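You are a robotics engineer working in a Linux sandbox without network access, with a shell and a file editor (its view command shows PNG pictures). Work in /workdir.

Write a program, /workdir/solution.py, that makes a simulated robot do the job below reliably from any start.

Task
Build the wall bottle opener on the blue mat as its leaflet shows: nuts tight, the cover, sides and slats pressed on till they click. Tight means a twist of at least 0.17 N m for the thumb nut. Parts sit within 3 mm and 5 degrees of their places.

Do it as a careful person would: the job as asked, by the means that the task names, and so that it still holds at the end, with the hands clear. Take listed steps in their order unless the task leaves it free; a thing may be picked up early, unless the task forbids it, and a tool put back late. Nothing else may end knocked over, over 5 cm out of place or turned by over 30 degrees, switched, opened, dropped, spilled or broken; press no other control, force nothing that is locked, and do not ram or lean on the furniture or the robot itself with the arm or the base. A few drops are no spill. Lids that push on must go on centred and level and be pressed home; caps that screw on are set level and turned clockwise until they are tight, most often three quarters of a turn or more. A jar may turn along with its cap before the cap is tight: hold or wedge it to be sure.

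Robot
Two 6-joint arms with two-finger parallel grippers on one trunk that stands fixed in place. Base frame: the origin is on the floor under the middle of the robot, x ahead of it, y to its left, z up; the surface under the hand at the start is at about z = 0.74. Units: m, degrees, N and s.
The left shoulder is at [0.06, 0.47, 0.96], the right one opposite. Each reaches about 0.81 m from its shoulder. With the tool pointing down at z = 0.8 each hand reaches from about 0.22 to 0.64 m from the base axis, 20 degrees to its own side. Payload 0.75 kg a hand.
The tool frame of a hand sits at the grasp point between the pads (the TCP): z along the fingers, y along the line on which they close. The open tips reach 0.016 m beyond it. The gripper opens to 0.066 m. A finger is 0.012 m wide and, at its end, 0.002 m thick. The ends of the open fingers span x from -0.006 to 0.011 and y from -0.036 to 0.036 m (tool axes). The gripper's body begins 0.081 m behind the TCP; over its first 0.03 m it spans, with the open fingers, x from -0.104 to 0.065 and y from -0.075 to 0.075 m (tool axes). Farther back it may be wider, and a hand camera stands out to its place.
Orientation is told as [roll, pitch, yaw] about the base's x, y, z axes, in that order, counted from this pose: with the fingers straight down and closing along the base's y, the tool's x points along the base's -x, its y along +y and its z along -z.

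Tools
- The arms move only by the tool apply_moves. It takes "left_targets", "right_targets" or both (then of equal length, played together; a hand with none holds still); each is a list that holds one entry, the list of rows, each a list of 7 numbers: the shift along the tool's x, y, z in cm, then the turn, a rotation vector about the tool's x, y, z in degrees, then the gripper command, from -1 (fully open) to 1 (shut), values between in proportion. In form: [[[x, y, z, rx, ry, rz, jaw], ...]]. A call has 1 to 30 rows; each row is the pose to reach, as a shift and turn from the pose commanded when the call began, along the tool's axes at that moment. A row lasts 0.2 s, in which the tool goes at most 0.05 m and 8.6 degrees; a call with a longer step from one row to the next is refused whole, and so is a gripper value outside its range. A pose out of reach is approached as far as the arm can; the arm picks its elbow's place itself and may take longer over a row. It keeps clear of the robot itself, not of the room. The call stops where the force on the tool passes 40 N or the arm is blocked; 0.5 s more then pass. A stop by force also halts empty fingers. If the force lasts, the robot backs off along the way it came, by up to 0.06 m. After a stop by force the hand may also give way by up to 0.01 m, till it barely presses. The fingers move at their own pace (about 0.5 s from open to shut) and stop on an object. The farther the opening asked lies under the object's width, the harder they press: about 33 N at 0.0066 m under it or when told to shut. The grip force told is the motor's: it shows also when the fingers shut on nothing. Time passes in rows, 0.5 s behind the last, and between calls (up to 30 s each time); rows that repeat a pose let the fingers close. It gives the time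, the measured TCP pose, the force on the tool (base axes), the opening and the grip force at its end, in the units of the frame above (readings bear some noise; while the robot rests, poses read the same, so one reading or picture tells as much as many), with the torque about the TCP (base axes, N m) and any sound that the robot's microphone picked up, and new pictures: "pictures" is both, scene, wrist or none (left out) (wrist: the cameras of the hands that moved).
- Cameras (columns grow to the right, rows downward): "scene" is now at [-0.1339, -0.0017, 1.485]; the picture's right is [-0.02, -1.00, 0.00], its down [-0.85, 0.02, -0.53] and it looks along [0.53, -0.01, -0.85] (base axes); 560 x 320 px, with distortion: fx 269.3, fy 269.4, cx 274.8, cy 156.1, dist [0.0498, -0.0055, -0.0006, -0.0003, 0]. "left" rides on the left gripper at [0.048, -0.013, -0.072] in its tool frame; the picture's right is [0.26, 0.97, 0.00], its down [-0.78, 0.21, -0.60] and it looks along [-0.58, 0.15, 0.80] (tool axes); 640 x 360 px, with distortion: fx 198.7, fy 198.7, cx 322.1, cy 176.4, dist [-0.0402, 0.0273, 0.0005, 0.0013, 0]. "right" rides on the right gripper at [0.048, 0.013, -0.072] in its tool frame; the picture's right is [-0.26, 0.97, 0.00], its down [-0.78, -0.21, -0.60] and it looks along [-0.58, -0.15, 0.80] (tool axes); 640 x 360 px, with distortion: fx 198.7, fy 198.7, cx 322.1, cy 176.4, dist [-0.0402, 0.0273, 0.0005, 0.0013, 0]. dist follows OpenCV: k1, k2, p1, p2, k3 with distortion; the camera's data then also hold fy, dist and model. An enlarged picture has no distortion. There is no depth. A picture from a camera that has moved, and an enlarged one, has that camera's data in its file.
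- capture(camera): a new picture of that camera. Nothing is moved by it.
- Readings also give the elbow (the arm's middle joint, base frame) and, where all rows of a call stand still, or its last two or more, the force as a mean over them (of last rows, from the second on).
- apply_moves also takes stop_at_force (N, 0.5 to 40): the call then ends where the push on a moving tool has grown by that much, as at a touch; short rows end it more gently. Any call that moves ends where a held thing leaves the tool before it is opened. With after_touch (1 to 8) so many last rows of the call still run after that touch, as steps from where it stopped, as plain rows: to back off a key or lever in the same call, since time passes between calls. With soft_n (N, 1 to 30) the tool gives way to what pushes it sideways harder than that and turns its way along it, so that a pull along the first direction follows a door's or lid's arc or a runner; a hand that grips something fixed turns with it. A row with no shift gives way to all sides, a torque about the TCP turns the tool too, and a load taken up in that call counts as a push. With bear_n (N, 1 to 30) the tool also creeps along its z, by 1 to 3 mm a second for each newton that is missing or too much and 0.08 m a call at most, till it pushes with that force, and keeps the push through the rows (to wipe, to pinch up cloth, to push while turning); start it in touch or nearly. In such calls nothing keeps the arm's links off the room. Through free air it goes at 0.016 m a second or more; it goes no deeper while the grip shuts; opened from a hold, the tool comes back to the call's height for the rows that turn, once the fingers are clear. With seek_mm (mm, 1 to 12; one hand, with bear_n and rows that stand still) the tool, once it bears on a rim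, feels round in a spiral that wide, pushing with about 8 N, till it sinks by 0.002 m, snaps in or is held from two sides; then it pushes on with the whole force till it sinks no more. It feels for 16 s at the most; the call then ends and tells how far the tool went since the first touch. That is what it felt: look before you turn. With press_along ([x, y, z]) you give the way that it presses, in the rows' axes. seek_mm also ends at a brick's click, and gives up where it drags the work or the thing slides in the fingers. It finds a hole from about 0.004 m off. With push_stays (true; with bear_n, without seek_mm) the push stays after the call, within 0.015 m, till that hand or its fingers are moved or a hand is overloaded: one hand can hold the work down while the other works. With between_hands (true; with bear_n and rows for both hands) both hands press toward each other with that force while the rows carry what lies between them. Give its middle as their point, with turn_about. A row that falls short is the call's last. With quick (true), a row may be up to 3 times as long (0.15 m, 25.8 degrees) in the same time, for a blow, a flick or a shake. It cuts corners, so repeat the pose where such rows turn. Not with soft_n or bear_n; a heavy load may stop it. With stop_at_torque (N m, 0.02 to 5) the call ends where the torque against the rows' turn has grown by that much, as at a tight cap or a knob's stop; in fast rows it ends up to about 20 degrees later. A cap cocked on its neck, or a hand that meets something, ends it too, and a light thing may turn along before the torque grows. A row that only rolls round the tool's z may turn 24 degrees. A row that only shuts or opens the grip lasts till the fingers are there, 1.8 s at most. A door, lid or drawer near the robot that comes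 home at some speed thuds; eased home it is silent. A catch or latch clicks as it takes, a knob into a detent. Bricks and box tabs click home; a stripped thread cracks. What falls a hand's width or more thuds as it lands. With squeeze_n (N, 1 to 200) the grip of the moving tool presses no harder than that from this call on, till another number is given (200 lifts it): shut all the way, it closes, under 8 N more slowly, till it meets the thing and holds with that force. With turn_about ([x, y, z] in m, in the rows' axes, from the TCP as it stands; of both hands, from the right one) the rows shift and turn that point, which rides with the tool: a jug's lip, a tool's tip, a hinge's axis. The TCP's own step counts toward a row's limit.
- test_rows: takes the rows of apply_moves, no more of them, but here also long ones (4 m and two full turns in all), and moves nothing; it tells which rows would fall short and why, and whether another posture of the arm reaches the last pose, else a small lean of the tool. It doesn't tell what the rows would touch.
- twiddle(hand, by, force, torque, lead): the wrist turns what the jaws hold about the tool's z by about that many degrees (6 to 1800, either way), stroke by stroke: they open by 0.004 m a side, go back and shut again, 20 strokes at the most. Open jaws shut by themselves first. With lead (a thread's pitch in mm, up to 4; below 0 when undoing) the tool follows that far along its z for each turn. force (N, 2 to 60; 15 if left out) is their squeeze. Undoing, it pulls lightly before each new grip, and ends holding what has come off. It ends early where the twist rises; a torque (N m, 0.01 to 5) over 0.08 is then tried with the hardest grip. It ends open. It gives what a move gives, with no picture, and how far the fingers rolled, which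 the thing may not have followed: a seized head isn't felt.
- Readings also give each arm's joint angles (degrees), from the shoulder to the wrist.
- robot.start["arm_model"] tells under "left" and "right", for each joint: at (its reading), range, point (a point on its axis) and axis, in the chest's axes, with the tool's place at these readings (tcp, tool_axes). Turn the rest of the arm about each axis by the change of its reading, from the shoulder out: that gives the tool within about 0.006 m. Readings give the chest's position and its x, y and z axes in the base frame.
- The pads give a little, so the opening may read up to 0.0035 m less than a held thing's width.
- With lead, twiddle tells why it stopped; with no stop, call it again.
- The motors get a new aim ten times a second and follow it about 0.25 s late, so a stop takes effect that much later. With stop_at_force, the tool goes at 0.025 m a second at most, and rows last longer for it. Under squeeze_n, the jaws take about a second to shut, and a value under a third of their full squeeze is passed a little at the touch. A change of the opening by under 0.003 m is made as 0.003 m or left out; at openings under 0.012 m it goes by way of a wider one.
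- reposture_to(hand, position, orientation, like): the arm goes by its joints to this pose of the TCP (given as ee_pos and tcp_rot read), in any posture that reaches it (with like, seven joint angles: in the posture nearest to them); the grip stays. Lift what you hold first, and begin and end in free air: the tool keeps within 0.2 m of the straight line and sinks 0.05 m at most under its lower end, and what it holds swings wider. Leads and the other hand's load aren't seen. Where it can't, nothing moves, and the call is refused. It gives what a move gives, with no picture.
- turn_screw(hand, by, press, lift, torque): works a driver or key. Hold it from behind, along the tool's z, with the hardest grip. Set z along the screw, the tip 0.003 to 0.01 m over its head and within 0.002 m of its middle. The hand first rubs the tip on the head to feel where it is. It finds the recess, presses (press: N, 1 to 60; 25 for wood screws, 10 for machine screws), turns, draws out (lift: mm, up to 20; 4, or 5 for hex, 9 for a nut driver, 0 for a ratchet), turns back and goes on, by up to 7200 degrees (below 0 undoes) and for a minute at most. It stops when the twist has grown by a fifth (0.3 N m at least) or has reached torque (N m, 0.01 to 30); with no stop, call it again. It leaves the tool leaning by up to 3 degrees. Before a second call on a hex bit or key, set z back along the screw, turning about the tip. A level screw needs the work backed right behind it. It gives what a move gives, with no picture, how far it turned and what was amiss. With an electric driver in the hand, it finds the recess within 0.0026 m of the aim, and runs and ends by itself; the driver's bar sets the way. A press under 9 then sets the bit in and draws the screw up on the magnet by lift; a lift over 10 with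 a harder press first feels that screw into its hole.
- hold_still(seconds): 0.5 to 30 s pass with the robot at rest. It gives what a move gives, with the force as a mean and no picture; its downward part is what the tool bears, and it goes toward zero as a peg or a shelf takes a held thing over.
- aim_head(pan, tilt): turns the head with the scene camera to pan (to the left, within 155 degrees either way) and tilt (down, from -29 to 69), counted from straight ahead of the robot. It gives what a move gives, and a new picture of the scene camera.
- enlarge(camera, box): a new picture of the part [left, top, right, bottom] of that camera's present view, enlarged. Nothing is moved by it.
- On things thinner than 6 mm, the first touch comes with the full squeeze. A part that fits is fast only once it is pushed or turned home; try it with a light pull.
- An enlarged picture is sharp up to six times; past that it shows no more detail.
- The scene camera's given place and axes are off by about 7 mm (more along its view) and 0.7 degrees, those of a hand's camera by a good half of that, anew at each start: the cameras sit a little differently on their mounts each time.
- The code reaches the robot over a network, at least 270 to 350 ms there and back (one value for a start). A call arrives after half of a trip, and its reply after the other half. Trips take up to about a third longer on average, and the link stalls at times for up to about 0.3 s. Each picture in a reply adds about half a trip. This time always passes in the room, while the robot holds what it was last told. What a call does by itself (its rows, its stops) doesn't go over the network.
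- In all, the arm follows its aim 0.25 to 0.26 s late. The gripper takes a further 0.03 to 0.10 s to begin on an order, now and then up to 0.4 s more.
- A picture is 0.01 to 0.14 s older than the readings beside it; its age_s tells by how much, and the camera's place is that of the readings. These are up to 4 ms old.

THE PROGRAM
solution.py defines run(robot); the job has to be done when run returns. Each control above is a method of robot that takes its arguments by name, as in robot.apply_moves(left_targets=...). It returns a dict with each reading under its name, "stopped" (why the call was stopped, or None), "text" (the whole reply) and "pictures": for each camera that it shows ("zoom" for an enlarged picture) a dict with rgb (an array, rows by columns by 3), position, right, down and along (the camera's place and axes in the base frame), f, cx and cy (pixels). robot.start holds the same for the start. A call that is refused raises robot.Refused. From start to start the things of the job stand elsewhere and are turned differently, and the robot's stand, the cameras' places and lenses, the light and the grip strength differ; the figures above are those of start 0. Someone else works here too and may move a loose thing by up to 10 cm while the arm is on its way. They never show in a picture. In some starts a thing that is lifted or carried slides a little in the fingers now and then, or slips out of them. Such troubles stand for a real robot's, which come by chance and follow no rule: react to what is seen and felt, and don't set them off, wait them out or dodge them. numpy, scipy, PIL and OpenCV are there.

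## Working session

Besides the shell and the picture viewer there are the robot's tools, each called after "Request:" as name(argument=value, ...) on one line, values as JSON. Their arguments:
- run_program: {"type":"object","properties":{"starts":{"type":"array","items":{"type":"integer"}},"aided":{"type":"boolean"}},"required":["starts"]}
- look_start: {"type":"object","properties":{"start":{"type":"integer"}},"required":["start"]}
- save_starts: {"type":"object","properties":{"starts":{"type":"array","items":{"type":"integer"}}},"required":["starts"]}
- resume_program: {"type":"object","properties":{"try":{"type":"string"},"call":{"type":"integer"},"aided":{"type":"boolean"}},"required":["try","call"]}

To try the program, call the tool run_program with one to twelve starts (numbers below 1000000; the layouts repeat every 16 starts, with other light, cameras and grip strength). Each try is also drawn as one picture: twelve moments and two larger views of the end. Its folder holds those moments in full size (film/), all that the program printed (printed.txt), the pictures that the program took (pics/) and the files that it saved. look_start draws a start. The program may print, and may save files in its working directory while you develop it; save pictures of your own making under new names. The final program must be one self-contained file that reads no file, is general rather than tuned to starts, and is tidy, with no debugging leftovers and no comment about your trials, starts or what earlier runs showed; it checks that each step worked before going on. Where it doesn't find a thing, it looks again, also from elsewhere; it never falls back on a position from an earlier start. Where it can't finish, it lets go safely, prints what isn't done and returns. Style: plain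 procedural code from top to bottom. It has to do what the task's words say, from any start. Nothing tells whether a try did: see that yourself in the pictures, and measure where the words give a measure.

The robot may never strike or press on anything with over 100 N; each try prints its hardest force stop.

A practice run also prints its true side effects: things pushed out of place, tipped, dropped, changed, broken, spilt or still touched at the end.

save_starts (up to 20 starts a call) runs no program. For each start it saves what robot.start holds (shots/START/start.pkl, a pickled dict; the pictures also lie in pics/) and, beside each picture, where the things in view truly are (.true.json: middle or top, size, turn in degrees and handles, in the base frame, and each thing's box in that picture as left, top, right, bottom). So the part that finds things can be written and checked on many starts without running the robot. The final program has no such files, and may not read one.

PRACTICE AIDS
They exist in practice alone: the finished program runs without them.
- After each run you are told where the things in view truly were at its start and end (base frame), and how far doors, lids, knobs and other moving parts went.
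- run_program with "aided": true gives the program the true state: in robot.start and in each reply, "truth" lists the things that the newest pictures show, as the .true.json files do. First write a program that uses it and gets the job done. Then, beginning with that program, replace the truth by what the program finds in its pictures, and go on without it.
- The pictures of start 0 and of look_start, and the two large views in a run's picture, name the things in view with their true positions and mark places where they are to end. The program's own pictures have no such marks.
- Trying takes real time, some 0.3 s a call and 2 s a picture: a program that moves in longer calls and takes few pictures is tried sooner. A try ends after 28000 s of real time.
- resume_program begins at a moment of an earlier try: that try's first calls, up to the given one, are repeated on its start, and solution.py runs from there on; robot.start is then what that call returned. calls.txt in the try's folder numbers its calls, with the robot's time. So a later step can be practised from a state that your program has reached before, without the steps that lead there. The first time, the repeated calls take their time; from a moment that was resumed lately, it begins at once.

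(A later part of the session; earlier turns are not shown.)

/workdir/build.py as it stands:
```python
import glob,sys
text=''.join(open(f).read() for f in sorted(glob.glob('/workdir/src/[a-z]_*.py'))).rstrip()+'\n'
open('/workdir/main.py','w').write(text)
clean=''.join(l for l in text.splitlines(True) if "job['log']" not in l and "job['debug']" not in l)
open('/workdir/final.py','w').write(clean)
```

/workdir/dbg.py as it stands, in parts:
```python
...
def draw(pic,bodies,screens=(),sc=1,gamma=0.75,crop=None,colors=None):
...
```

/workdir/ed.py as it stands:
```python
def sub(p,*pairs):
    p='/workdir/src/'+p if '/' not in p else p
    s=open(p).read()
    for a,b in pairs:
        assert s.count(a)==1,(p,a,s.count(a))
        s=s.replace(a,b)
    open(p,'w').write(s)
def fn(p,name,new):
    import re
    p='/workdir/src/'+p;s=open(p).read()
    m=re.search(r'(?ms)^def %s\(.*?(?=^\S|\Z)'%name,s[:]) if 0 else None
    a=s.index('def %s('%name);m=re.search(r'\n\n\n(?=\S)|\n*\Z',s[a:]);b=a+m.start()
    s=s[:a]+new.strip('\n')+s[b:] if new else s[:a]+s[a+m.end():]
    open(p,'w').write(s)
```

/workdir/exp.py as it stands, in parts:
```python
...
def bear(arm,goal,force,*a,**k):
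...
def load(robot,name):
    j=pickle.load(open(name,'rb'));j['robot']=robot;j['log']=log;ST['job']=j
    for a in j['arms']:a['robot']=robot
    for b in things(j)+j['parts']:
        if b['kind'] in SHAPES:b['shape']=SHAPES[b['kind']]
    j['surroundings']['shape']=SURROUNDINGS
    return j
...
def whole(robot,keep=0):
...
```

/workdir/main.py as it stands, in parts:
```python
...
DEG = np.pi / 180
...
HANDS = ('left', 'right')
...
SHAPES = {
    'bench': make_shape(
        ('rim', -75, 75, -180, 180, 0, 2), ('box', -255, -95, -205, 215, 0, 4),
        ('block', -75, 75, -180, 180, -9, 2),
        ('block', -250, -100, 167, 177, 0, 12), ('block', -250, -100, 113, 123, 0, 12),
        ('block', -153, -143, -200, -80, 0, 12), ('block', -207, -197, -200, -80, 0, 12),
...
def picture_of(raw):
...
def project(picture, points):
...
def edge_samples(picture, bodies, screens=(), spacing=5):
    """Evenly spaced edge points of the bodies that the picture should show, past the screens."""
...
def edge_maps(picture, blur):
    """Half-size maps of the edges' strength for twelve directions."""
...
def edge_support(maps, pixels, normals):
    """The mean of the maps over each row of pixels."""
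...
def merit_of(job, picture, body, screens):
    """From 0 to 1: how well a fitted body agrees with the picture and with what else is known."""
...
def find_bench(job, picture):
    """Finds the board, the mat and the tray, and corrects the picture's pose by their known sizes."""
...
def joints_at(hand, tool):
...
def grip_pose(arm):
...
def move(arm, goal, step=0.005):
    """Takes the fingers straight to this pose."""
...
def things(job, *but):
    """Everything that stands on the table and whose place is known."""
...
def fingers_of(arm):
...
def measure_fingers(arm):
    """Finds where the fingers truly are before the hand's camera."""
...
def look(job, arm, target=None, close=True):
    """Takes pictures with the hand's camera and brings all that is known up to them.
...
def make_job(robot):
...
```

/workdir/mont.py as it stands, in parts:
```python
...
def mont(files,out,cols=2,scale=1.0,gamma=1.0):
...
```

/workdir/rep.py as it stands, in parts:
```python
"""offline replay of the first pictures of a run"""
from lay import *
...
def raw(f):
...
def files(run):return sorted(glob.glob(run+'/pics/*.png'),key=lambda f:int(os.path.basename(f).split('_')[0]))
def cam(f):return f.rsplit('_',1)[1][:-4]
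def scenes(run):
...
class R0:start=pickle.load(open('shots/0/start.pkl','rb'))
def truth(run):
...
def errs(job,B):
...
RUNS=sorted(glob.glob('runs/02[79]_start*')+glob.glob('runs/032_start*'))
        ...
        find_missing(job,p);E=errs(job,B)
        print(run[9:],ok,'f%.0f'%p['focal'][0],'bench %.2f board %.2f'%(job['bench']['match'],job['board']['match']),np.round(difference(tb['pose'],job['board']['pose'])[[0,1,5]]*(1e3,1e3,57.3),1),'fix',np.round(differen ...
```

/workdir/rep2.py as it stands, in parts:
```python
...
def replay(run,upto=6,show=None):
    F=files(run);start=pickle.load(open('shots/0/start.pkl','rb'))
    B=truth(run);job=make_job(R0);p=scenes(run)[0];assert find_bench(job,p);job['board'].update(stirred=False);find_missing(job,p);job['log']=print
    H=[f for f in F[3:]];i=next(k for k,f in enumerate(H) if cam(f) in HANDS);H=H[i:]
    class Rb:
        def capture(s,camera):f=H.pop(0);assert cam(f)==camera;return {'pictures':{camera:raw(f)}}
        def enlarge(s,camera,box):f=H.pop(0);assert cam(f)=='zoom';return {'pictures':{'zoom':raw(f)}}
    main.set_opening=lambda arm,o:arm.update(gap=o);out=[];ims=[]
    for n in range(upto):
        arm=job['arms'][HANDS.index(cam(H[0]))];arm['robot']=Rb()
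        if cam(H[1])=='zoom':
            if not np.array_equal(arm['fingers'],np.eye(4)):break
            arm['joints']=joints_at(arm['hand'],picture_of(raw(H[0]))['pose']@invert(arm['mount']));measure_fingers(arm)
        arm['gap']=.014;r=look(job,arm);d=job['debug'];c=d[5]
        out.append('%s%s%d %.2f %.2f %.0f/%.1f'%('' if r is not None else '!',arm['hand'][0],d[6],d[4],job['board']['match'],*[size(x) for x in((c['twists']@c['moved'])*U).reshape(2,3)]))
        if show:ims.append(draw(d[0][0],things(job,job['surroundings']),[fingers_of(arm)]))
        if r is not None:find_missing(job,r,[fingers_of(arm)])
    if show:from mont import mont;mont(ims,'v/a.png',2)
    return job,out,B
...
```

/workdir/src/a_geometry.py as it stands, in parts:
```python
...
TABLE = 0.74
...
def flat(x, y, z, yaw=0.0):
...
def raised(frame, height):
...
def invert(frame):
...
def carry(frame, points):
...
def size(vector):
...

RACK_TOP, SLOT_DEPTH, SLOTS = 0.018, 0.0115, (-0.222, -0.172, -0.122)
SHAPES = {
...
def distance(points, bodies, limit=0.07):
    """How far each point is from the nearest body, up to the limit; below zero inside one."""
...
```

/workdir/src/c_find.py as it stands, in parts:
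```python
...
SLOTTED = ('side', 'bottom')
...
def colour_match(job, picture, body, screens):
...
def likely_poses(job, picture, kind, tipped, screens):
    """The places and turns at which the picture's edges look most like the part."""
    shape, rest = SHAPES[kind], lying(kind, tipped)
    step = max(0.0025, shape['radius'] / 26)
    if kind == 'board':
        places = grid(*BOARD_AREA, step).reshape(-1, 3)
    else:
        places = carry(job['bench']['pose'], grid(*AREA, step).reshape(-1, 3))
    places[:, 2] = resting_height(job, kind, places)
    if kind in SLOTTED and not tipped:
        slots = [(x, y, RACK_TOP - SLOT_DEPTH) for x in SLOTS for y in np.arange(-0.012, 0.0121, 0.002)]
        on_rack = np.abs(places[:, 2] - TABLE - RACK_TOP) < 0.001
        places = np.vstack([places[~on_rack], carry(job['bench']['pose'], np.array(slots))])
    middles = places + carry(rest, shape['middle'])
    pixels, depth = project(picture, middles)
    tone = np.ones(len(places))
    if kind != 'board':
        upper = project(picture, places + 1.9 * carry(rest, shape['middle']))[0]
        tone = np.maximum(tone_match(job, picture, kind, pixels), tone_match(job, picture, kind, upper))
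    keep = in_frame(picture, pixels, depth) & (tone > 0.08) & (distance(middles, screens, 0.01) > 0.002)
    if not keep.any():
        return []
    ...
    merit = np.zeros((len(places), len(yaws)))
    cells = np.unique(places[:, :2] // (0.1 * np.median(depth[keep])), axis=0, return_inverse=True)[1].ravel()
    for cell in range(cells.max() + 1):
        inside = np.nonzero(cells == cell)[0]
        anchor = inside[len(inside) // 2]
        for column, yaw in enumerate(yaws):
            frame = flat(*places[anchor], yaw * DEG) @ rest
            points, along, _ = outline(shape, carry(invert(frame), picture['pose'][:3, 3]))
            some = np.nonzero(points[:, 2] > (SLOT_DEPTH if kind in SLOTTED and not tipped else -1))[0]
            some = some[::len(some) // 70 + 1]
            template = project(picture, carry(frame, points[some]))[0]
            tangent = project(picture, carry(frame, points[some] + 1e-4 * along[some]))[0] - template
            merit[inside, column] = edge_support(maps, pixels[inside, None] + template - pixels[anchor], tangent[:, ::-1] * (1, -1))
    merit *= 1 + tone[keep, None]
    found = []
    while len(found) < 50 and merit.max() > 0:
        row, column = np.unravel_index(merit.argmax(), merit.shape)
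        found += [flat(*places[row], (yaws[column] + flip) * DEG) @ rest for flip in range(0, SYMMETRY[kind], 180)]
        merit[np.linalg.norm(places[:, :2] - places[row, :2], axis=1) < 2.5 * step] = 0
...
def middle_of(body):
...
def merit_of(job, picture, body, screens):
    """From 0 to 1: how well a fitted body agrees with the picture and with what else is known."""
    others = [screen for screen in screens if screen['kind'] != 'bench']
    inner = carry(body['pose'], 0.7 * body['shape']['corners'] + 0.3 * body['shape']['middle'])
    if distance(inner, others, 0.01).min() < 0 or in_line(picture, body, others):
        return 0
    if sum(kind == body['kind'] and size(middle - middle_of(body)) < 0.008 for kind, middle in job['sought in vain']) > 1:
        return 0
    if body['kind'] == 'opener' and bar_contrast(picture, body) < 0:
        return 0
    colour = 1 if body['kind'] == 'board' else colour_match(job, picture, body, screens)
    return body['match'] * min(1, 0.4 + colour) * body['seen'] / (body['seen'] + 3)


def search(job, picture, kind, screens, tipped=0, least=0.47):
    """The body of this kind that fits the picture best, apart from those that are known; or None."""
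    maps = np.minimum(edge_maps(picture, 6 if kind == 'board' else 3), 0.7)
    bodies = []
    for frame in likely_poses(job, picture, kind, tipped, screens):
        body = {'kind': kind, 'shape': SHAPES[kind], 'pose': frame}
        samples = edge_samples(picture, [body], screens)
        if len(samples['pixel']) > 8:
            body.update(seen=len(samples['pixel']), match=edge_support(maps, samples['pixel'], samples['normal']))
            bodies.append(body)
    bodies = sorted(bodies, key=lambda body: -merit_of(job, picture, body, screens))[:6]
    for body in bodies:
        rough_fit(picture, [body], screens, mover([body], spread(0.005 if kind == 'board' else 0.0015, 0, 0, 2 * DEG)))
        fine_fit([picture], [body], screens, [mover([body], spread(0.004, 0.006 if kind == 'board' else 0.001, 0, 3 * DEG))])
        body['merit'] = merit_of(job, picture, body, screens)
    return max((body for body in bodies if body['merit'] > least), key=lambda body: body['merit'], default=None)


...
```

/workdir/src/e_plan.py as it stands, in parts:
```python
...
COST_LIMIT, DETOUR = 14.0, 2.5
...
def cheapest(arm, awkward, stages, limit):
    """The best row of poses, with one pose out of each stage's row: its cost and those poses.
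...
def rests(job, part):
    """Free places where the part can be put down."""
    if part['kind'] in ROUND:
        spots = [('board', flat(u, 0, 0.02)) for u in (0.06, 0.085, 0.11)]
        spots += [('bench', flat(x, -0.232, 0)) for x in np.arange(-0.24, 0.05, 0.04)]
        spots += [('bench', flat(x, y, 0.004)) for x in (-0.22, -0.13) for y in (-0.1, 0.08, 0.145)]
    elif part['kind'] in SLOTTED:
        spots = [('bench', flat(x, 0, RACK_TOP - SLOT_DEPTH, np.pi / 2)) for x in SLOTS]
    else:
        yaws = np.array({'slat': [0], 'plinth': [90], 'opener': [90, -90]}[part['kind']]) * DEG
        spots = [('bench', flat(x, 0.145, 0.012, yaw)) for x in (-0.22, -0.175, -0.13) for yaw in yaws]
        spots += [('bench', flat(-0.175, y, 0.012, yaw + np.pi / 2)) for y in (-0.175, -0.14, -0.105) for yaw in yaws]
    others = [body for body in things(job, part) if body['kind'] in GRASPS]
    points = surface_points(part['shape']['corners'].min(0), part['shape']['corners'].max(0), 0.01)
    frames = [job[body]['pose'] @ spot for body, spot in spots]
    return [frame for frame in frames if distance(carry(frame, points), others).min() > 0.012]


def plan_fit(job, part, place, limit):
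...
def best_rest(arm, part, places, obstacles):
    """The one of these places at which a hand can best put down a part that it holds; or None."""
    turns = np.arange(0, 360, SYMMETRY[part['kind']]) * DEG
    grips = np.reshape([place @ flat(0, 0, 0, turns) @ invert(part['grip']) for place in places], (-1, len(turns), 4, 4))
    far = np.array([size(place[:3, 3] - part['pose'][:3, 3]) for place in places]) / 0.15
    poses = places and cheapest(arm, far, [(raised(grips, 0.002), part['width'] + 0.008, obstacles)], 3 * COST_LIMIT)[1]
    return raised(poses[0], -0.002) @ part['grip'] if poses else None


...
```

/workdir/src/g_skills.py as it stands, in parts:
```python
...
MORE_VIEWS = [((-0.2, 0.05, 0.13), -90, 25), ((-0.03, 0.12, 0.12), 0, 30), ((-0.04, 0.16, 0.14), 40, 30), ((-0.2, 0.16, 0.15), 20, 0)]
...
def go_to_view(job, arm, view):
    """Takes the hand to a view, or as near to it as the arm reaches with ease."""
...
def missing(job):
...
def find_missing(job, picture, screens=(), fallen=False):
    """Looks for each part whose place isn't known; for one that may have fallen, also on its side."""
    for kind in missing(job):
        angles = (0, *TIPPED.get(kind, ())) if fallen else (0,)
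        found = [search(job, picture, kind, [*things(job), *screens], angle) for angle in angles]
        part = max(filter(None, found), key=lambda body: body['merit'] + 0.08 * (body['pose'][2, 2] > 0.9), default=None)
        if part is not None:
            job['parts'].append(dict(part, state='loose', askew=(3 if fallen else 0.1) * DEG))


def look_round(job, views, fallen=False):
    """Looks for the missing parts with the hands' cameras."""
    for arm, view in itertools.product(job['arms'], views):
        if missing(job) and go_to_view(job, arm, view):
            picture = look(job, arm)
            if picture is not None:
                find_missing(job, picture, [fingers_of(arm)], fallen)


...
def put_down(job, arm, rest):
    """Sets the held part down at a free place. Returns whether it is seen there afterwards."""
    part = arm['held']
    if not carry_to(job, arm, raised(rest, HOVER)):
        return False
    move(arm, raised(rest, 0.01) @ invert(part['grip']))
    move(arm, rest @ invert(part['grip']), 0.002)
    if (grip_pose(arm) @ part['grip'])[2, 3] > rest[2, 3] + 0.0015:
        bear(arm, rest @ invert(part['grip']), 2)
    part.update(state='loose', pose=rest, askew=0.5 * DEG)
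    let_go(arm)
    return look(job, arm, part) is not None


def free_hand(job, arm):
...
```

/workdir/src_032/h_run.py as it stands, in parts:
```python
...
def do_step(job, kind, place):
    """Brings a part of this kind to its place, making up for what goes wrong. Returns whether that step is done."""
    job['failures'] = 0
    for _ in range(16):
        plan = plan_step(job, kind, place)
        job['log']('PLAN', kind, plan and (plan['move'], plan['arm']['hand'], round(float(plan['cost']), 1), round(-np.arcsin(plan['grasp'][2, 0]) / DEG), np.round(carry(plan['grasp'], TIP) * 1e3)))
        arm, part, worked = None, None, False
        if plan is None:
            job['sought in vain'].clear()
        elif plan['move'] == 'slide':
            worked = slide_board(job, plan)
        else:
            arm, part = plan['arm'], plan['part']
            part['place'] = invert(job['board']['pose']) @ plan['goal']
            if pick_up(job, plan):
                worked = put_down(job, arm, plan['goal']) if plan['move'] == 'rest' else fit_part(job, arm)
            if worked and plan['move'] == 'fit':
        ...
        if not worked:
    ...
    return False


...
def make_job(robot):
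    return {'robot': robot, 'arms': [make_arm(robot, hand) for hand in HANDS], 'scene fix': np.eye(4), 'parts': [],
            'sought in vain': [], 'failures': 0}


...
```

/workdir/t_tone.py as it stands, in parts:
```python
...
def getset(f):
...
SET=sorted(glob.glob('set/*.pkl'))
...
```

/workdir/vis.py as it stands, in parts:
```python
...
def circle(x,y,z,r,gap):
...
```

```bash
cd /workdir && export PYTHONPATH=.:$PYTHONPATH OMP_NUM_THREADS=1 && cat > /tmp/e.py <<'E'
from ed import *
fn('g_skills.py','look_round','''
def look_for_parts(job, arm, fallen=False):
    """Looks with a hand's camera for the missing parts, and for a better fit of those that no close look has borne out."""
    picture = look(job, arm)
    if picture is None:
        return
    fingers = fingers_of(arm)
    for part in job['parts']:
        part['sure'] |= part['seen'] >= 25 and part['match'] > 0.7
        if not part['sure'] and part['state'] == 'loose':
            better = search(job, picture, part['kind'], [*things(job, part), fingers], least=0.62)
            if better is not None:
                part.update(pose=better['pose'], sure=True)
    find_missing(job, picture, [fingers], fallen)


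def look_round(job, views, fallen=False):
    """Looks for the missing parts with the hands' cameras."""
    for arm, view in itertools.product(job['arms'], views):
        if missing(job) and go_to_view(job, arm, view):
            look_for_parts(job, arm, fallen)
''')
sub('g_skills.py',("""            picture = look(job, arm)
            if picture is not None:
                find_missing(job, picture, [fingers_of(arm)])
    look_round(job, MORE_VIEWS)""","""            look_for_parts(job, arm)
    look_round(job, MORE_VIEWS)"""),("dict(part, state='loose', askew=(3 if fallen else 0.1) * DEG)","dict(part, state='loose', sure=False, askew=(3 if fallen else 0.1) * DEG)"))
E
python3 /tmp/e.py && python3 build.py && cat > rep3.py <<'E'
from rep import *
U=np.r_[[1e3]*3,[57.3]*3]
def replay(run,upto=6):
    F=files(run)
    B=truth(run);job=make_job(R0);p=scenes(run)[0];assert find_bench(job,p);job['board'].update(stirred=False);find_missing(job,p);job['log']=print
    pre=missing(job),' '.join('%s %.0f/%.0f'%e for e in errs(job,B) if e[1]>4 or abs(e[2])>3)
    H=[f for f in F[3:]];i=next(k for k,f in enumerate(H) if cam(f) in HANDS);H=H[i:]
    class Rb:
        def capture(s,camera):f=H.pop(0);assert cam(f)==camera;return {'pictures':{camera:raw(f)}}
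        def enlarge(s,camera,box):f=H.pop(0);assert cam(f)=='zoom';return {'pictures':{'zoom':raw(f)}}
    main.set_opening=lambda arm,o:arm.update(gap=o);out=[]
    S=main.search
    def search(job,picture,kind,screens,tipped=0,least=.47):
        b=S(job,picture,kind,screens,tipped,min(least,.45))
        if b:
            e=errs(dict(job,parts=[b]),B)[0];out.append('%s%s %.2f %.0f'%('!' if e[1]>5 else '',kind,b['merit'],e[1]))
        return b if b and b['merit']>least else None
    main.search=search
    for n in range(upto):
        arm=job['arms'][HANDS.index(cam(H[0]))];arm['robot']=Rb()
        if cam(H[1])=='zoom':
            if not np.array_equal(arm['fingers'],np.eye(4)):break
            arm['joints']=joints_at(arm['hand'],picture_of(raw(H[0]))['pose']@invert(arm['mount']));measure_fingers(arm)
        arm['gap']=.014;look_for_parts(job,arm);out.append('|')
    main.search=S
    return job,out,B,pre
for run in [r for r in RUNS if '19' not in r][int(sys.argv[1])::2]:
    t=time.time();job,out,B,pre=replay(run)
    print(run[14:],pre,' '.join(out),missing(job),'unsure',[p['kind'] for p in job['parts'] if not p['sure']],' '.join('%s %.0f/%.0f'%e for e in errs(job,B) if e[1]>3 or abs(e[2])>3),'%.0fs'%(time.time()-t),flush=True)
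E
(timeout 570 python3 rep3.py 0 > /tmp/f0.txt 2>&1 & timeout 570 python3 rep3.py 1 > /tmp/f1.txt 2>&1; wait); cat /tmp/f0.txt /tmp/f1.txt
```

```text
0 ([], '') !side 0.51 276 cover 0.69 1 | !slug 0.51 250 | | | !slug 0.51 169 | | [] unsure ['slug']  21s
2 ([], '') !side 0.56 334 | | | | | | [] unsure []  20s
5 ([], 'slug 4/0') nut 0.75 1 | !slug 0.48 115 | !slug 0.46 391 | | [] unsure ['slug'] slug 4/0 22s
17 ([], '') !slat 0.48 8 !slug 0.50 299 | | !slug 0.50 348 | slug 0.66 2 | | | [] unsure [] opener 6/-1 20s
20 ([], '') !side 0.48 348 nut 0.68 2 | !cover 0.46 459 | | | !cover 0.52 333 !slug 0.51 464 | | [] unsure ['cover', 'slug']  23s
23 ([], 'bottom 2/10') bottom 0.86 1 !plinth 0.46 290 slug 0.59 1 | !plinth 0.47 354 !slug 0.59 138 | !slug 0.46 243 | !plinth 0.61 281 | | | [] unsure []  33s
26 ([], '') | slug 0.47 2 | | slug 0.55 3 | | !slug 0.47 426 | [] unsure ['slug']  23s
28 ([], 'nut 4/0') cover 0.49 2 slug 0.46 1 | | side 0.55 1 | | | | [] unsure ['side', 'cover'] nut 4/0 nut 4/0 35s
33 ([], '') nut 0.66 2 !slug 0.53 111 | !slug 0.47 445 | slat 0.65 3 !slug 0.50 354 | | | | [] unsure []  21s
36 ([], '') nut 0.72 5 nut 0.70 2 | | slat 0.48 1 | slug 0.59 3 | !cover 0.46 372 | | [] unsure ['side', 'cover', 'slug'] nut 5/0 slug 3/0 36s
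39 ([], '') slug 0.55 1 | !slug 0.47 154 | !slat 0.55 7 !slug 0.47 243 | !slug 0.45 415 | slug 0.60 1 | !slug 0.64 276 | [] unsure [] slug 276/0 22s
41 ([], '') !nut 0.68 5 | !slat 0.75 46 | !slat 0.47 20 slug 0.63 4 | | | | [] unsure [] slat 47/-1 37s
45 ([], '') !slug 0.47 196 | | slat 0.59 4 !slug 0.48 399 | slug 0.61 1 | | | [] unsure ['slug']  31s
1 ([], '') !slug 0.47 110 | | !slug 0.48 267 | | !slug 0.55 344 | [] unsure ['slug']  21s
3 ([], '') !slug 0.62 162 | !slug 0.63 36 | | | | | [] unsure [] slug 36/0 19s
6 ([], 'slug 5/0') | side 0.63 1 | | | | | [] unsure [] slug 5/0 20s
18 ([], 'nut 6/0') slug 0.53 2 | | | !slug 0.48 112 | | | [] unsure [] nut 7/0 22s
21 ([], '') | !slug 0.54 113 | !slug 0.49 233 | | | !slug 0.47 157 | [] unsure ['slug']  20s
25 ([], '') !cover 0.75 15 !nut 0.49 57 nut 0.70 3 | | | | !slug 0.51 295 | !slug 0.57 289 | [] unsure ['slug'] cover 15/0 22s
27 ([], '') nut 0.71 1 slug 0.56 2 | !slug 0.47 257 | | slug 0.52 1 | slug 0.64 1 | | [] unsure []  21s
30 ([], '') | slat 0.57 1 | !slat 0.66 6 !slug 0.46 400 | slug 0.59 1 | | !slug 0.46 364 | [] unsure ['slug'] slat 1/-3 24s
34 (['nut'], 'nut 6/0') nut 0.75 1 nut 0.54 1 | !slat 0.48 14 | !slat 0.56 27 !slat 0.50 7 | nut 0.69 1 | | | [] unsure ['side']  34s
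37 ([], '') cover 0.63 1 | !slug 0.49 197 | slat 0.49 1 | | !slug 0.53 196 | !slug 0.57 7 | [] unsure ['slug']  23s
40 ([], 'slug 464/0') slug 0.47 1 | !slug 0.47 193 | !slat 0.53 7 !cover 0.54 257 | slug 0.73 1 | | | [] unsure []  25s
42 ([], '') !nut 0.51 331 | !slug 0.45 189 | !slat 0.46 17 | slug 0.58 3 | | | [] unsure ['slug']  25s
47 ([], '') !slat 0.53 16 cover 0.51 1 !nut 0.46 308 !nut 0.45 308 !slug 0.66 22 | | slat 0.57 4 | | | | [] unsure [] slug 22/0 25s
```

```bash
cd /workdir && export PYTHONPATH=.:$PYTHONPATH OMP_NUM_THREADS=1 && cat > /tmp/e.py <<'E'
from ed import *
fn('g_skills.py','look_for_parts','''
def look_for_parts(job, arm, fallen=False):
    picture = look(job, arm)
    if picture is not None:
        find_missing(job, picture, [fingers_of(arm)], fallen)
''')
sub('g_skills.py',("state='loose', sure=False, askew","state='loose', askew"))
sub('c_find.py',("""    if kind in SLOTTED and not tipped:
        slots = [(x, y, RACK_TOP - SLOT_DEPTH) for x in SLOTS for y in np.arange(-0.012, 0.0121, 0.002)]
        on_rack = np.abs(places[:, 2] - TABLE - RACK_TOP) < 0.001
        places = np.vstack([places[~on_rack], carry(job['bench']['pose'], np.array(slots))])
""",""),
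("""    bodies = []
    for frame in likely_poses(job, picture, kind, tipped, screens):
""","""    frames, bodies = likely_poses(job, picture, kind, tipped, screens), []
    if kind in SLOTTED and not tipped:
        frames += [job['bench']['pose'] @ slot @ flat(along, 0, 0) for slot in SLOTS for along in (0, -0.005, 0.005)]
    for frame in frames:
"""),
("            some = np.nonzero(points[:, 2] > (SLOT_DEPTH if kind in SLOTTED and not tipped else -1))[0]\n            some = some[::len(some) // 70 + 1]\n","            some = slice(0, None, len(points) // 70 + 1)\n"))
sub('a_geometry.py',("RACK_TOP, SLOT_DEPTH, SLOTS = 0.018, 0.0115, (-0.222, -0.172, -0.122)","# The poses of panels in the tray's rack, seen from the mat's middle.\nSLOTS = [flat(x, 0, 0.0065, np.pi / 2) for x in (-0.222, -0.172, -0.122)]"))
sub('e_plan.py',("[('bench', flat(x, 0, RACK_TOP - SLOT_DEPTH, np.pi / 2)) for x in SLOTS]","[('bench', slot) for slot in SLOTS]"))
E
python3 /tmp/e.py && python3 build.py && grep -n "RACK_TOP\|SLOT_DEPTH" src/*.py; (timeout 560 python3 t_find.py 0 > /tmp/f0.txt 2>&1 & timeout 560 python3 t_find.py 1 > /tmp/f1.txt 2>&1; wait); cat /tmp/f0.txt /tmp/f1.txt
cat > t_v1.py <<'E'
from t_tone import *
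from dbg import draw
from mont import mont
f=[x for x in SET if x.endswith('start40.pkl')][0]
job,p,T=getset(f);job['parts']=T
b=search(job,p,'slug',things(job),0,.3);print(b['merit'],carry(invert(job['bench']['pose']),b['pose'][:3,3]))
cv2.imwrite('v/a.png',draw(p,[b],[]))
E
python3 t_v1.py
```

```text
0 low slug 0.64 [] [] 10s |
2 low slug 0.71 [] [] 8s |
5 low slug 0.67 [] ['slug 4/0 m0.67'] 8s |
17 low slug 0.72 [] [] 9s |
19 low slug 0.65 [] [] 9s |
21 low slug 0.65 [] ['slug 4/0 m0.65'] 9s |
25 low slug 0.72 [] [] 8s |
27 low slug 0.63 [] [] 9s |
30 low slug 0.72 [] [] 9s |
34 low side 0.60 ['nut'] ['side 14/0 m0.61', 'side 13/-0 m0.60', 'nut 6/0 m0.73'] 7s |
37 low slug 0.63 [] [] 10s |
40 low slug 0.67 [] [] 10s |
42 low slug 0.66 [] ['side 13/-0 m0.67'] 10s |
47 low slug 0.72 [] ['slug 3/0 m0.72'] 10s |
1 low slug 0.67 [] [] 10s |
3 low slug 0.65 [] [] 9s |
6 low slug 0.62 [] ['slug 4/0 m0.62'] 8s |
18 low slug 0.70 [] ['nut 5/0 m0.85'] 9s |
20 low slug 0.61 [] [] 8s |
23 low slug 0.71 [] [] 8s |
26 low slug 0.65 [] [] 10s |
28 low slug 0.61 [] [] 9s |
33 low slug 0.69 [] [] 9s |
36 low slug 0.63 [] [] 9s |
39 low slug 0.69 [] [] 8s |
41 low slug 0.66 [] [] 9s |
45 low slug 0.62 [] [] 10s |
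0.667786498035449 [0.13 0.22 0.  ]
```

View /workdir/v/a.png

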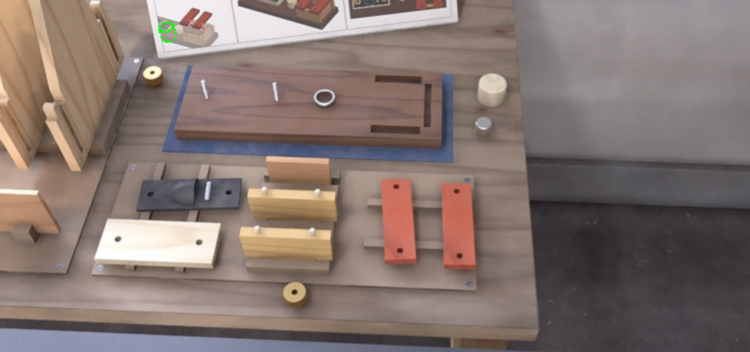

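```bash
cd /workdir && export PYTHONPATH=.:$PYTHONPATH OMP_NUM_THREADS=1 && cat > t_v1.py <<'E'
from t_tone import *
P=[]
for f in SET:
    job,p,T=getset(f);P+=[carry(invert(job['bench']['pose']),b['pose'][:3,3]) for b in T]
P=np.array(P);print(P.min(0),P.max(0),np.sort(P[:,0])[-8:])
for n in '34','42':
    f=[x for x in SET if x.endswith('start%s.pkl'%n)][0]
    job,p,T=getset(f);maps=np.minimum(edge_maps(p,3),.7)
    for k in range(2):
        sc=things(job);frames=likely_poses(job,p,'side',0,sc)+[job['bench']['pose']@s for s in SLOTS];B=[]
        for fr in frames:
            b={'kind':'side','shape':SHAPES['side'],'pose':fr};s=edge_samples(p,[b],sc)
            b.update(seen=len(s['pixel']),match=edge_support(maps,s['pixel'],s['normal']));B.append(b)
        R=sorted(range(len(B)),key=lambda i:-merit_of(job,p,B[i],sc))
        for i in R[:7]+[len(B)-3,len(B)-2]:print(n,i,R.index(i),np.round(carry(invert(job['bench']['pose']),B[i]['pose'][:3,3])*1e3),'%.2f %.2f'%(B[i]['match'],merit_of(job,p,B[i],sc)),B[i]['seen'])
        b=search(job,p,'side',sc);print('->',np.round(carry(invert(job['bench']['pose']),b['pose'][:3,3])*1e3),b['merit']);job['parts'].append(dict(b,state='loose'))
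E
python3 t_v1.py
```

```text
[-0.28 -0.25 -0.  ] [0.15 0.28 0.01] [0.1  0.1  0.1  0.11 0.11 0.11 0.12 0.15]
34 18 0 [-187.    3.   18.] 0.53 0.52 110
34 4 1 [-192.   -2.   18.] 0.53 0.52 116
34 29 2 [-187.   -7.   18.] 0.51 0.49 110
34 14 3 [-200.    0.   18.] 0.52 0.47 112
34 3 4 [-182.   -2.   18.] 0.56 0.47 110
34 10 5 [-195.    5.   18.] 0.48 0.47 116
34 19 6 [-252.   -5.   18.] 0.47 0.46 114
34 50 15 [-222.    0.    6.] 0.51 0.43 72
34 51 20 [-172.    0.    6.] 0.52 0.41 68
-> [-182.   -1.   18.] 0.6088959044575472
34 37 0 [-192.   -2.   18.] 0.55 0.54 111
34 0 1 [-232.    0.   18.] 0.52 0.47 115
34 8 2 [-252.   -5.   18.] 0.47 0.46 114
34 14 3 [-257.    0.   18.] 0.50 0.46 113
34 3 4 [-245.   -2.   18.] 0.46 0.45 116
34 21 5 [-257.  -12.   18.] 0.50 0.45 113
34 28 6 [-202.   -2.   18.] 0.50 0.44 112
34 50 8 [-222.    0.    6.] 0.51 0.43 72
34 51 52 [-172.    0.    6.] 0.48 0.00 29
-> [-231.   -1.   18.] 0.6001249574593659
42 0 0 [-230.    0.   18.] 0.51 0.50 139
42 5 1 [-255.    0.   18.] 0.51 0.50 143
42 13 2 [-255.   -7.   18.] 0.50 0.49 143
42 1 3 [-180.    0.   18.] 0.50 0.49 136
42 3 4 [-242.    0.   18.] 0.49 0.48 143
42 41 5 [-255.  -15.   18.] 0.47 0.46 142
42 12 6 [-255.    8.   18.] 0.47 0.46 143
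42 50 7 [-222.    0.    6.] 0.47 0.46 87
42 51 8 [-172.    0.    6.] 0.47 0.45 85
-> [-180.   -1.   18.] 0.6706289488442032
42 0 0 [-230.    0.   18.] 0.51 0.50 139
42 3 1 [-255.    3.   18.] 0.49 0.48 143
42 1 2 [-242.    0.   18.] 0.49 0.48 143
42 2 3 [-252.   -5.   18.] 0.48 0.47 143
42 17 4 [-255.  -15.   18.] 0.47 0.46 142
42 50 5 [-222.    0.    6.] 0.47 0.46 87
42 10 6 [-242.   -7.   18.] 0.45 0.44 143
42 50 5 [-222.    0.    6.] 0.47 0.46 87
42 51 52 [-172.    0.    6.] 0.48 0.00 35
-> [-223.   -0.    7.] 0.8271545158475461/workdir/main.py:369: RuntimeWarning: Mean of empty slice.
  return maps[layer, row, column].mean(-1)
numpy/_core/_methods.py:144: RuntimeWarning: invalid value encountered in divide
  ret = ret.dtype.type(ret / rcount)
```

```bash
cd /workdir && export PYTHONPATH=.:$PYTHONPATH OMP_NUM_THREADS=1 && cat > /tmp/e.py <<'E'
from ed import *
sub('c_find.py',("""    frames, bodies = likely_poses(job, picture, kind, tipped, screens), []
    if kind in SLOTTED and not tipped:
        frames += [job['bench']['pose'] @ slot @ flat(along, 0, 0) for slot in SLOTS for along in (0, -0.005, 0.005)]
    for frame in frames:
""","""    bodies = []
    for frame in likely_poses(job, picture, kind, tipped, screens):
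"""),("""screens))[:6]
""","""screens))[:6]
    if kind in SLOTTED and not tipped:
        bodies += [{'kind': kind, 'shape': SHAPES[kind], 'pose': job['bench']['pose'] @ slot} for slot in SLOTS]
"""))
E
python3 /tmp/e.py && python3 build.py; cat > t_v1.py <<'E'
from rep import *
from dbg import draw
from mont import mont
ims=[]
for run in sorted(glob.glob('runs/032_start*'))[:12]:
    d=pickle.load(open('set/%s.pkl'%run[5:],'rb'))
    p=picture_of(raw(files(run)[3])) if 0 else dict(d['pic'],image=d['image'].astype(np.float32))
    im=draw(p,[],[]);L=carry(d['bench']['pose'],np.array([(.16,y,0) for y in np.arange(-.24,.25,.02)]+[(.12,y,0) for y in np.arange(-.24,.25,.04)]))
    for u in project(p,L)[0]:cv2.circle(im,tuple(u.astype(int)),2,(0,255,0),-1)
    ims.append(im[:260,:640])
mont(ims,'v/a.png',3)
E
python3 t_v1.py
```

```text
(no output)
```

View /workdir/v/a.png

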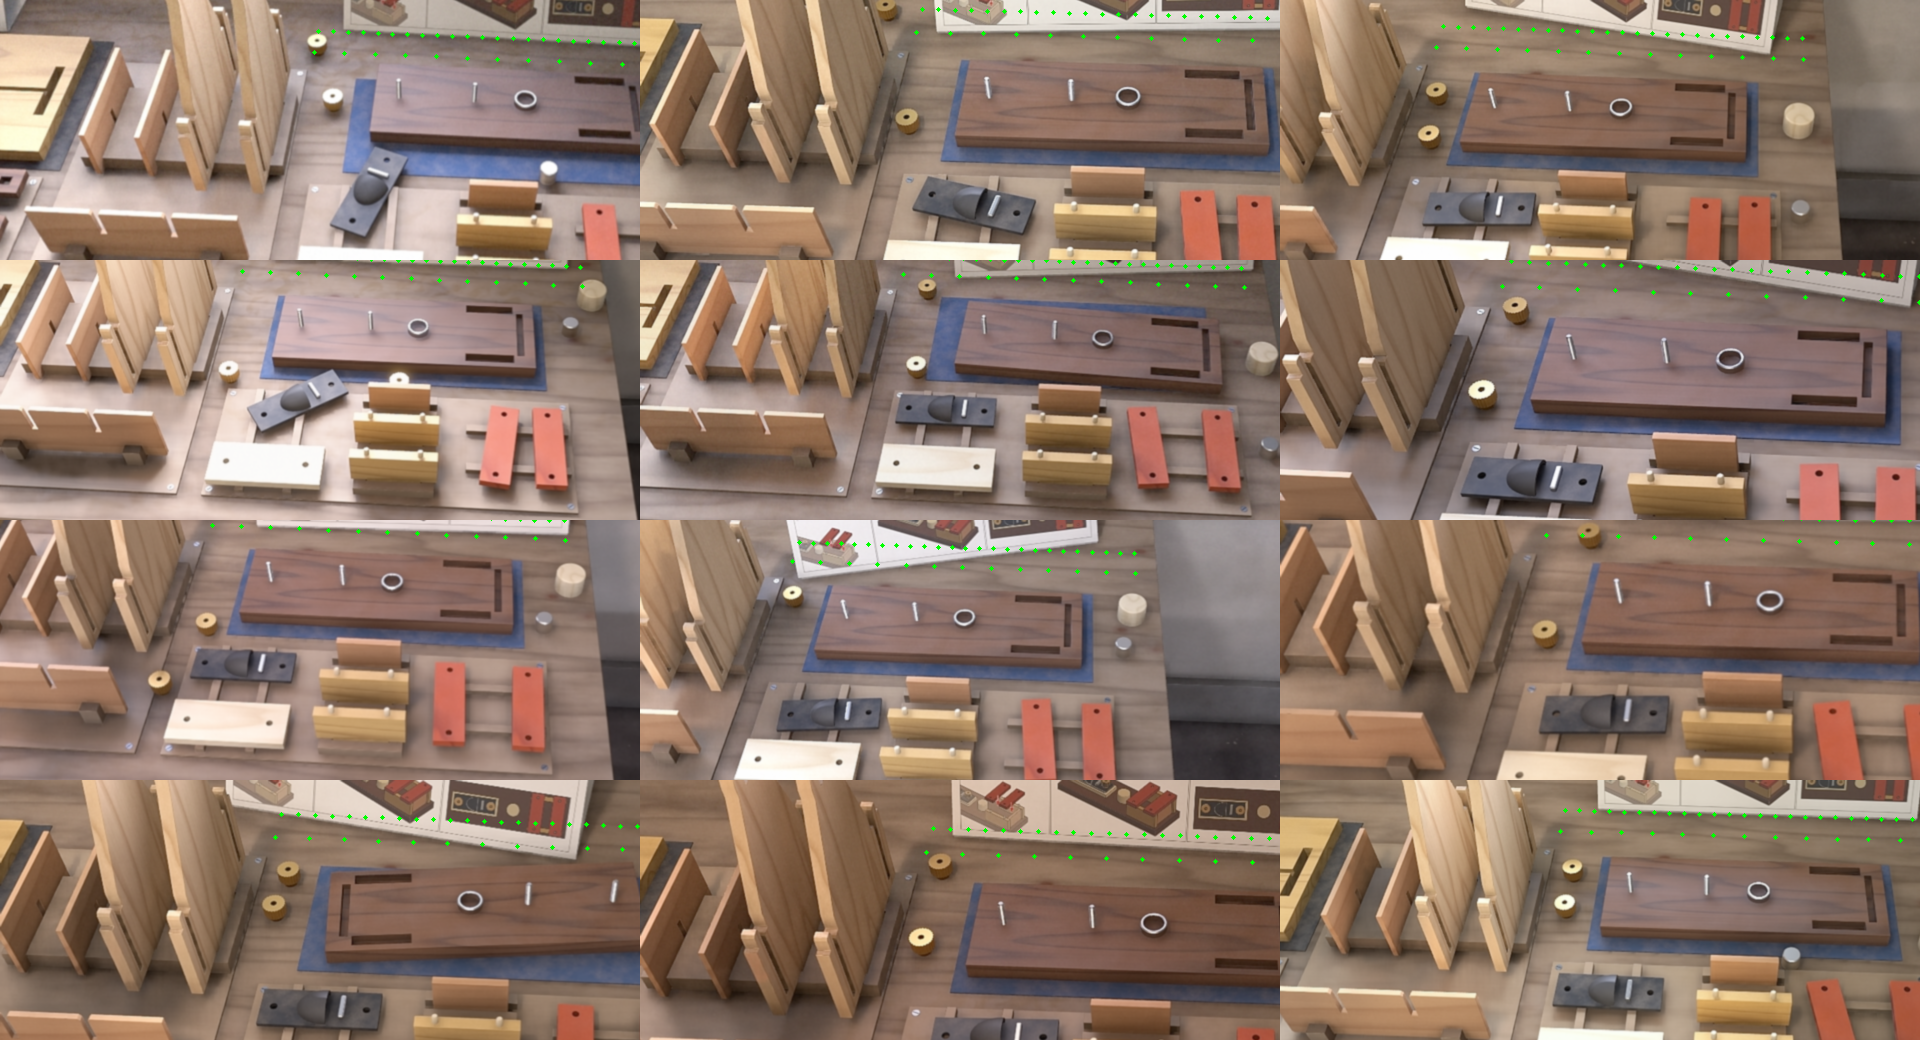

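```bash
cd /workdir && export PYTHONPATH=.:$PYTHONPATH OMP_NUM_THREADS=1 && cat > /tmp/e.py <<'E'
from ed import *
sub('c_find.py',("""    colour = 1 if body['kind'] == 'board' else colour_match(job, picture, body, screens)
    return body['match'] * min(1, 0.4 + colour) * body['seen'] / (body['seen'] + 3)
""","""    merit = body['match'] * body['seen'] / (body['seen'] + 3)
    if body['kind'] == 'board':
        return merit
    by_leaflet = carry(invert(job['bench']['pose']), middle_of(body))[0] > 0.115
    return merit * min(1, 0.4 + colour_match(job, picture, body, screens)) * (0.85 if by_leaflet else 1)
"""))
sub('h_run.py',("""            job['sought in vain'].clear()
""","""            useless = [body for body in job['parts'] if body['kind'] == kind and body['state'] == 'loose']
            job['sought in vain'] = [(kind, middle_of(body)) for body in useless] * 2 * (job['failures'] == 3)
"""))
E
python3 /tmp/e.py && python3 build.py; (timeout 560 python3 t_find.py 0 > /tmp/f0.txt 2>&1 & timeout 560 python3 t_find.py 1 > /tmp/f1.txt 2>&1; wait); cat /tmp/f0.txt /tmp/f1.txt | grep -v '\[\] \[\]'; grep -v '  bear\|stroke\|pull' runs/037_start28/log.txt | cut -c1-200 | head -60
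```

```text
5 low slug 0.67 [] ['slug 4/0 m0.67'] 9s |
34 low slug 0.69 ['nut'] ['nut 6/0 m0.73'] 7s |
6 low slug 0.62 [] ['slug 4/0 m0.62'] 9s |
18 low slug 0.70 [] ['nut 6/0 m0.84'] 10s |
#0 PLAN nut ('rest', 'left', 0.0, 24, array([ 3., -2., 15.]))
#0 take_hold
 #6 L1 ok x1 m0.83 brd 0.00/0 cam 1.6/0.1 nut 0.83/249 true [-288.  111.    8.] err [-0.1  0.6 -0.1] tilt 0/0
#14 put_down
 #17 L2 ok x1 m0.74 brd 0.78/292 cam 1.9/0.1 nut 0.85/245 true [-132. -139.   51.] err [ 0.5 -0.7  0.4] tilt 1/1 at [ 0.8 -2.  40.1 -0.8 -0.1  0.2]
 #24 L3 BAD x5 m0.58 brd 0.75/172 cam 2.6/0.6 nut 0.41/255 true [-149. -121.   14.] err [ 16.5 -18.5  -2.4] tilt 0/90
#24 put_down FALSE
#24 FAILED nut
#24 survey
#31 PLAN nut ('fit', 'left', 3.7, 40, array([ 0., -0., 12.]))
#31 take_hold
 #35 L4 ok x1 m0.82 brd 0.75/37 cam 2.5/0.1 nut 0.83/255 true [-257.   15.    8.] err [ 0.2 -0.6  0.2] tilt 0/0
#44 L5 ok x5 m0.70 brd 0.64/393 cam 0.9/0.5 nut 0.85/244 true [-134.   -1.   77.] err [ 0.3 -0.2  0.6] tilt 0/0 at [ 0.2 -1.7 32.1 -0.1  0.3 -0.1]
#45 lower_onto
 #48 L6 ok x5 m0.70 brd 0.61/368 cam 0.3/0.1 nut 0.86/244 true [-136.    0.   62.] err [ 1.  -0.4  0.3] tilt 1/1 at [-0.4 -0.3 16.8  0.2  0.5 -0.2]
 #53 L7 ok x1 m0.71 brd 0.64/316 cam 0.2/0.1 nut 0.86/244 true [-135.    1.   51.] err [ 0.  -0.9  0.6] tilt 0/0 at [ 0.   0.1  6.1  0.2  0.1 -0.3]
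#53 catch_thread
#60 push_down
#65 L8 ok x5 m0.64 brd 0.65/362 cam 1.6/0.3 nut 0.76/255 true [-135.    0.   51.] err [ 0.2 -0.   0.1] tilt 0/0
#65 over place [-0.03 -0.15  5.62] [-0.06 -0.21  5.55]
```

```bash
cd /workdir && export PYTHONPATH=.:$PYTHONPATH OMP_NUM_THREADS=1 && cat > /tmp/e.py <<'E'
from ed import *
sub('h_run.py',("""            useless = [body for body in job['parts'] if body['kind'] == kind and body['state'] == 'loose']
            job['sought in vain'] = [(kind, middle_of(body)) for body in useless] * 2 * (job['failures'] == 3)
""","""            useless = [body for body in job['parts'] if body['kind'] == kind and body['state'] == 'loose']
            job['sought in vain'] = [(kind, middle_of(body)) for body in useless] * 2
"""),("'sought in vain': [], 'failures': 0}","'sought in vain': [], 'blocked rests': [], 'failures': 0}"))
sub('e_plan.py',("""    frames = [job[body]['pose'] @ spot for body, spot in spots]
    return [frame for frame in frames if distance(carry(frame, points), others).min() > 0.012]
""","""    frames = [job[body]['pose'] @ spot for body, spot in spots]
    return [frame for frame in frames if distance(carry(frame, points), others).min() > 0.012
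            and all(size(frame[:3, 3] - blocked) > 0.01 for blocked in job['blocked rests'])]
"""),
("""    poses = places and cheapest(arm, far, [(raised(grips, 0.002), part['width'] + 0.008, obstacles)], 3 * COST_LIMIT)[1]
    return raised(poses[0], -0.002) @ part['grip'] if poses else None
""","""    for spare, limit in ((0.024, COST_LIMIT), (0.008, 3 * COST_LIMIT)):
        poses = places and cheapest(arm, far, [(raised(grips, 0.002), part['width'] + spare, obstacles)], limit)[1]
        if poses:
            return raised(poses[0], -0.002) @ part['grip']
    return None
"""))
sub('g_skills.py',("""        bear(arm, rest @ invert(part['grip']), 2)
""","""        bear(arm, rest @ invert(part['grip']), 2)
    if (grip_pose(arm) @ part['grip'])[2, 3] > rest[2, 3] + 0.005:
        job['blocked rests'].append(rest[:3, 3])
        move(arm, raised(grip_pose(arm), 0.02))
        return False
"""))
sub('/workdir/exp.py',("j['log']=log;","j['log']=log;j.setdefault('blocked rests',[]);"))
E
python3 /tmp/e.py && python3 build.py; cat > solution.py <<'E'
import sys; sys.path.insert(0,'/workdir')
from exp import *
def run(robot): whole(robot,1)
E
rm -rf src_038; cp -r src src_038; df -h /workdir | tail -1
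```

```text
/dev/vda        252G  5.8G   76G   8% /
```

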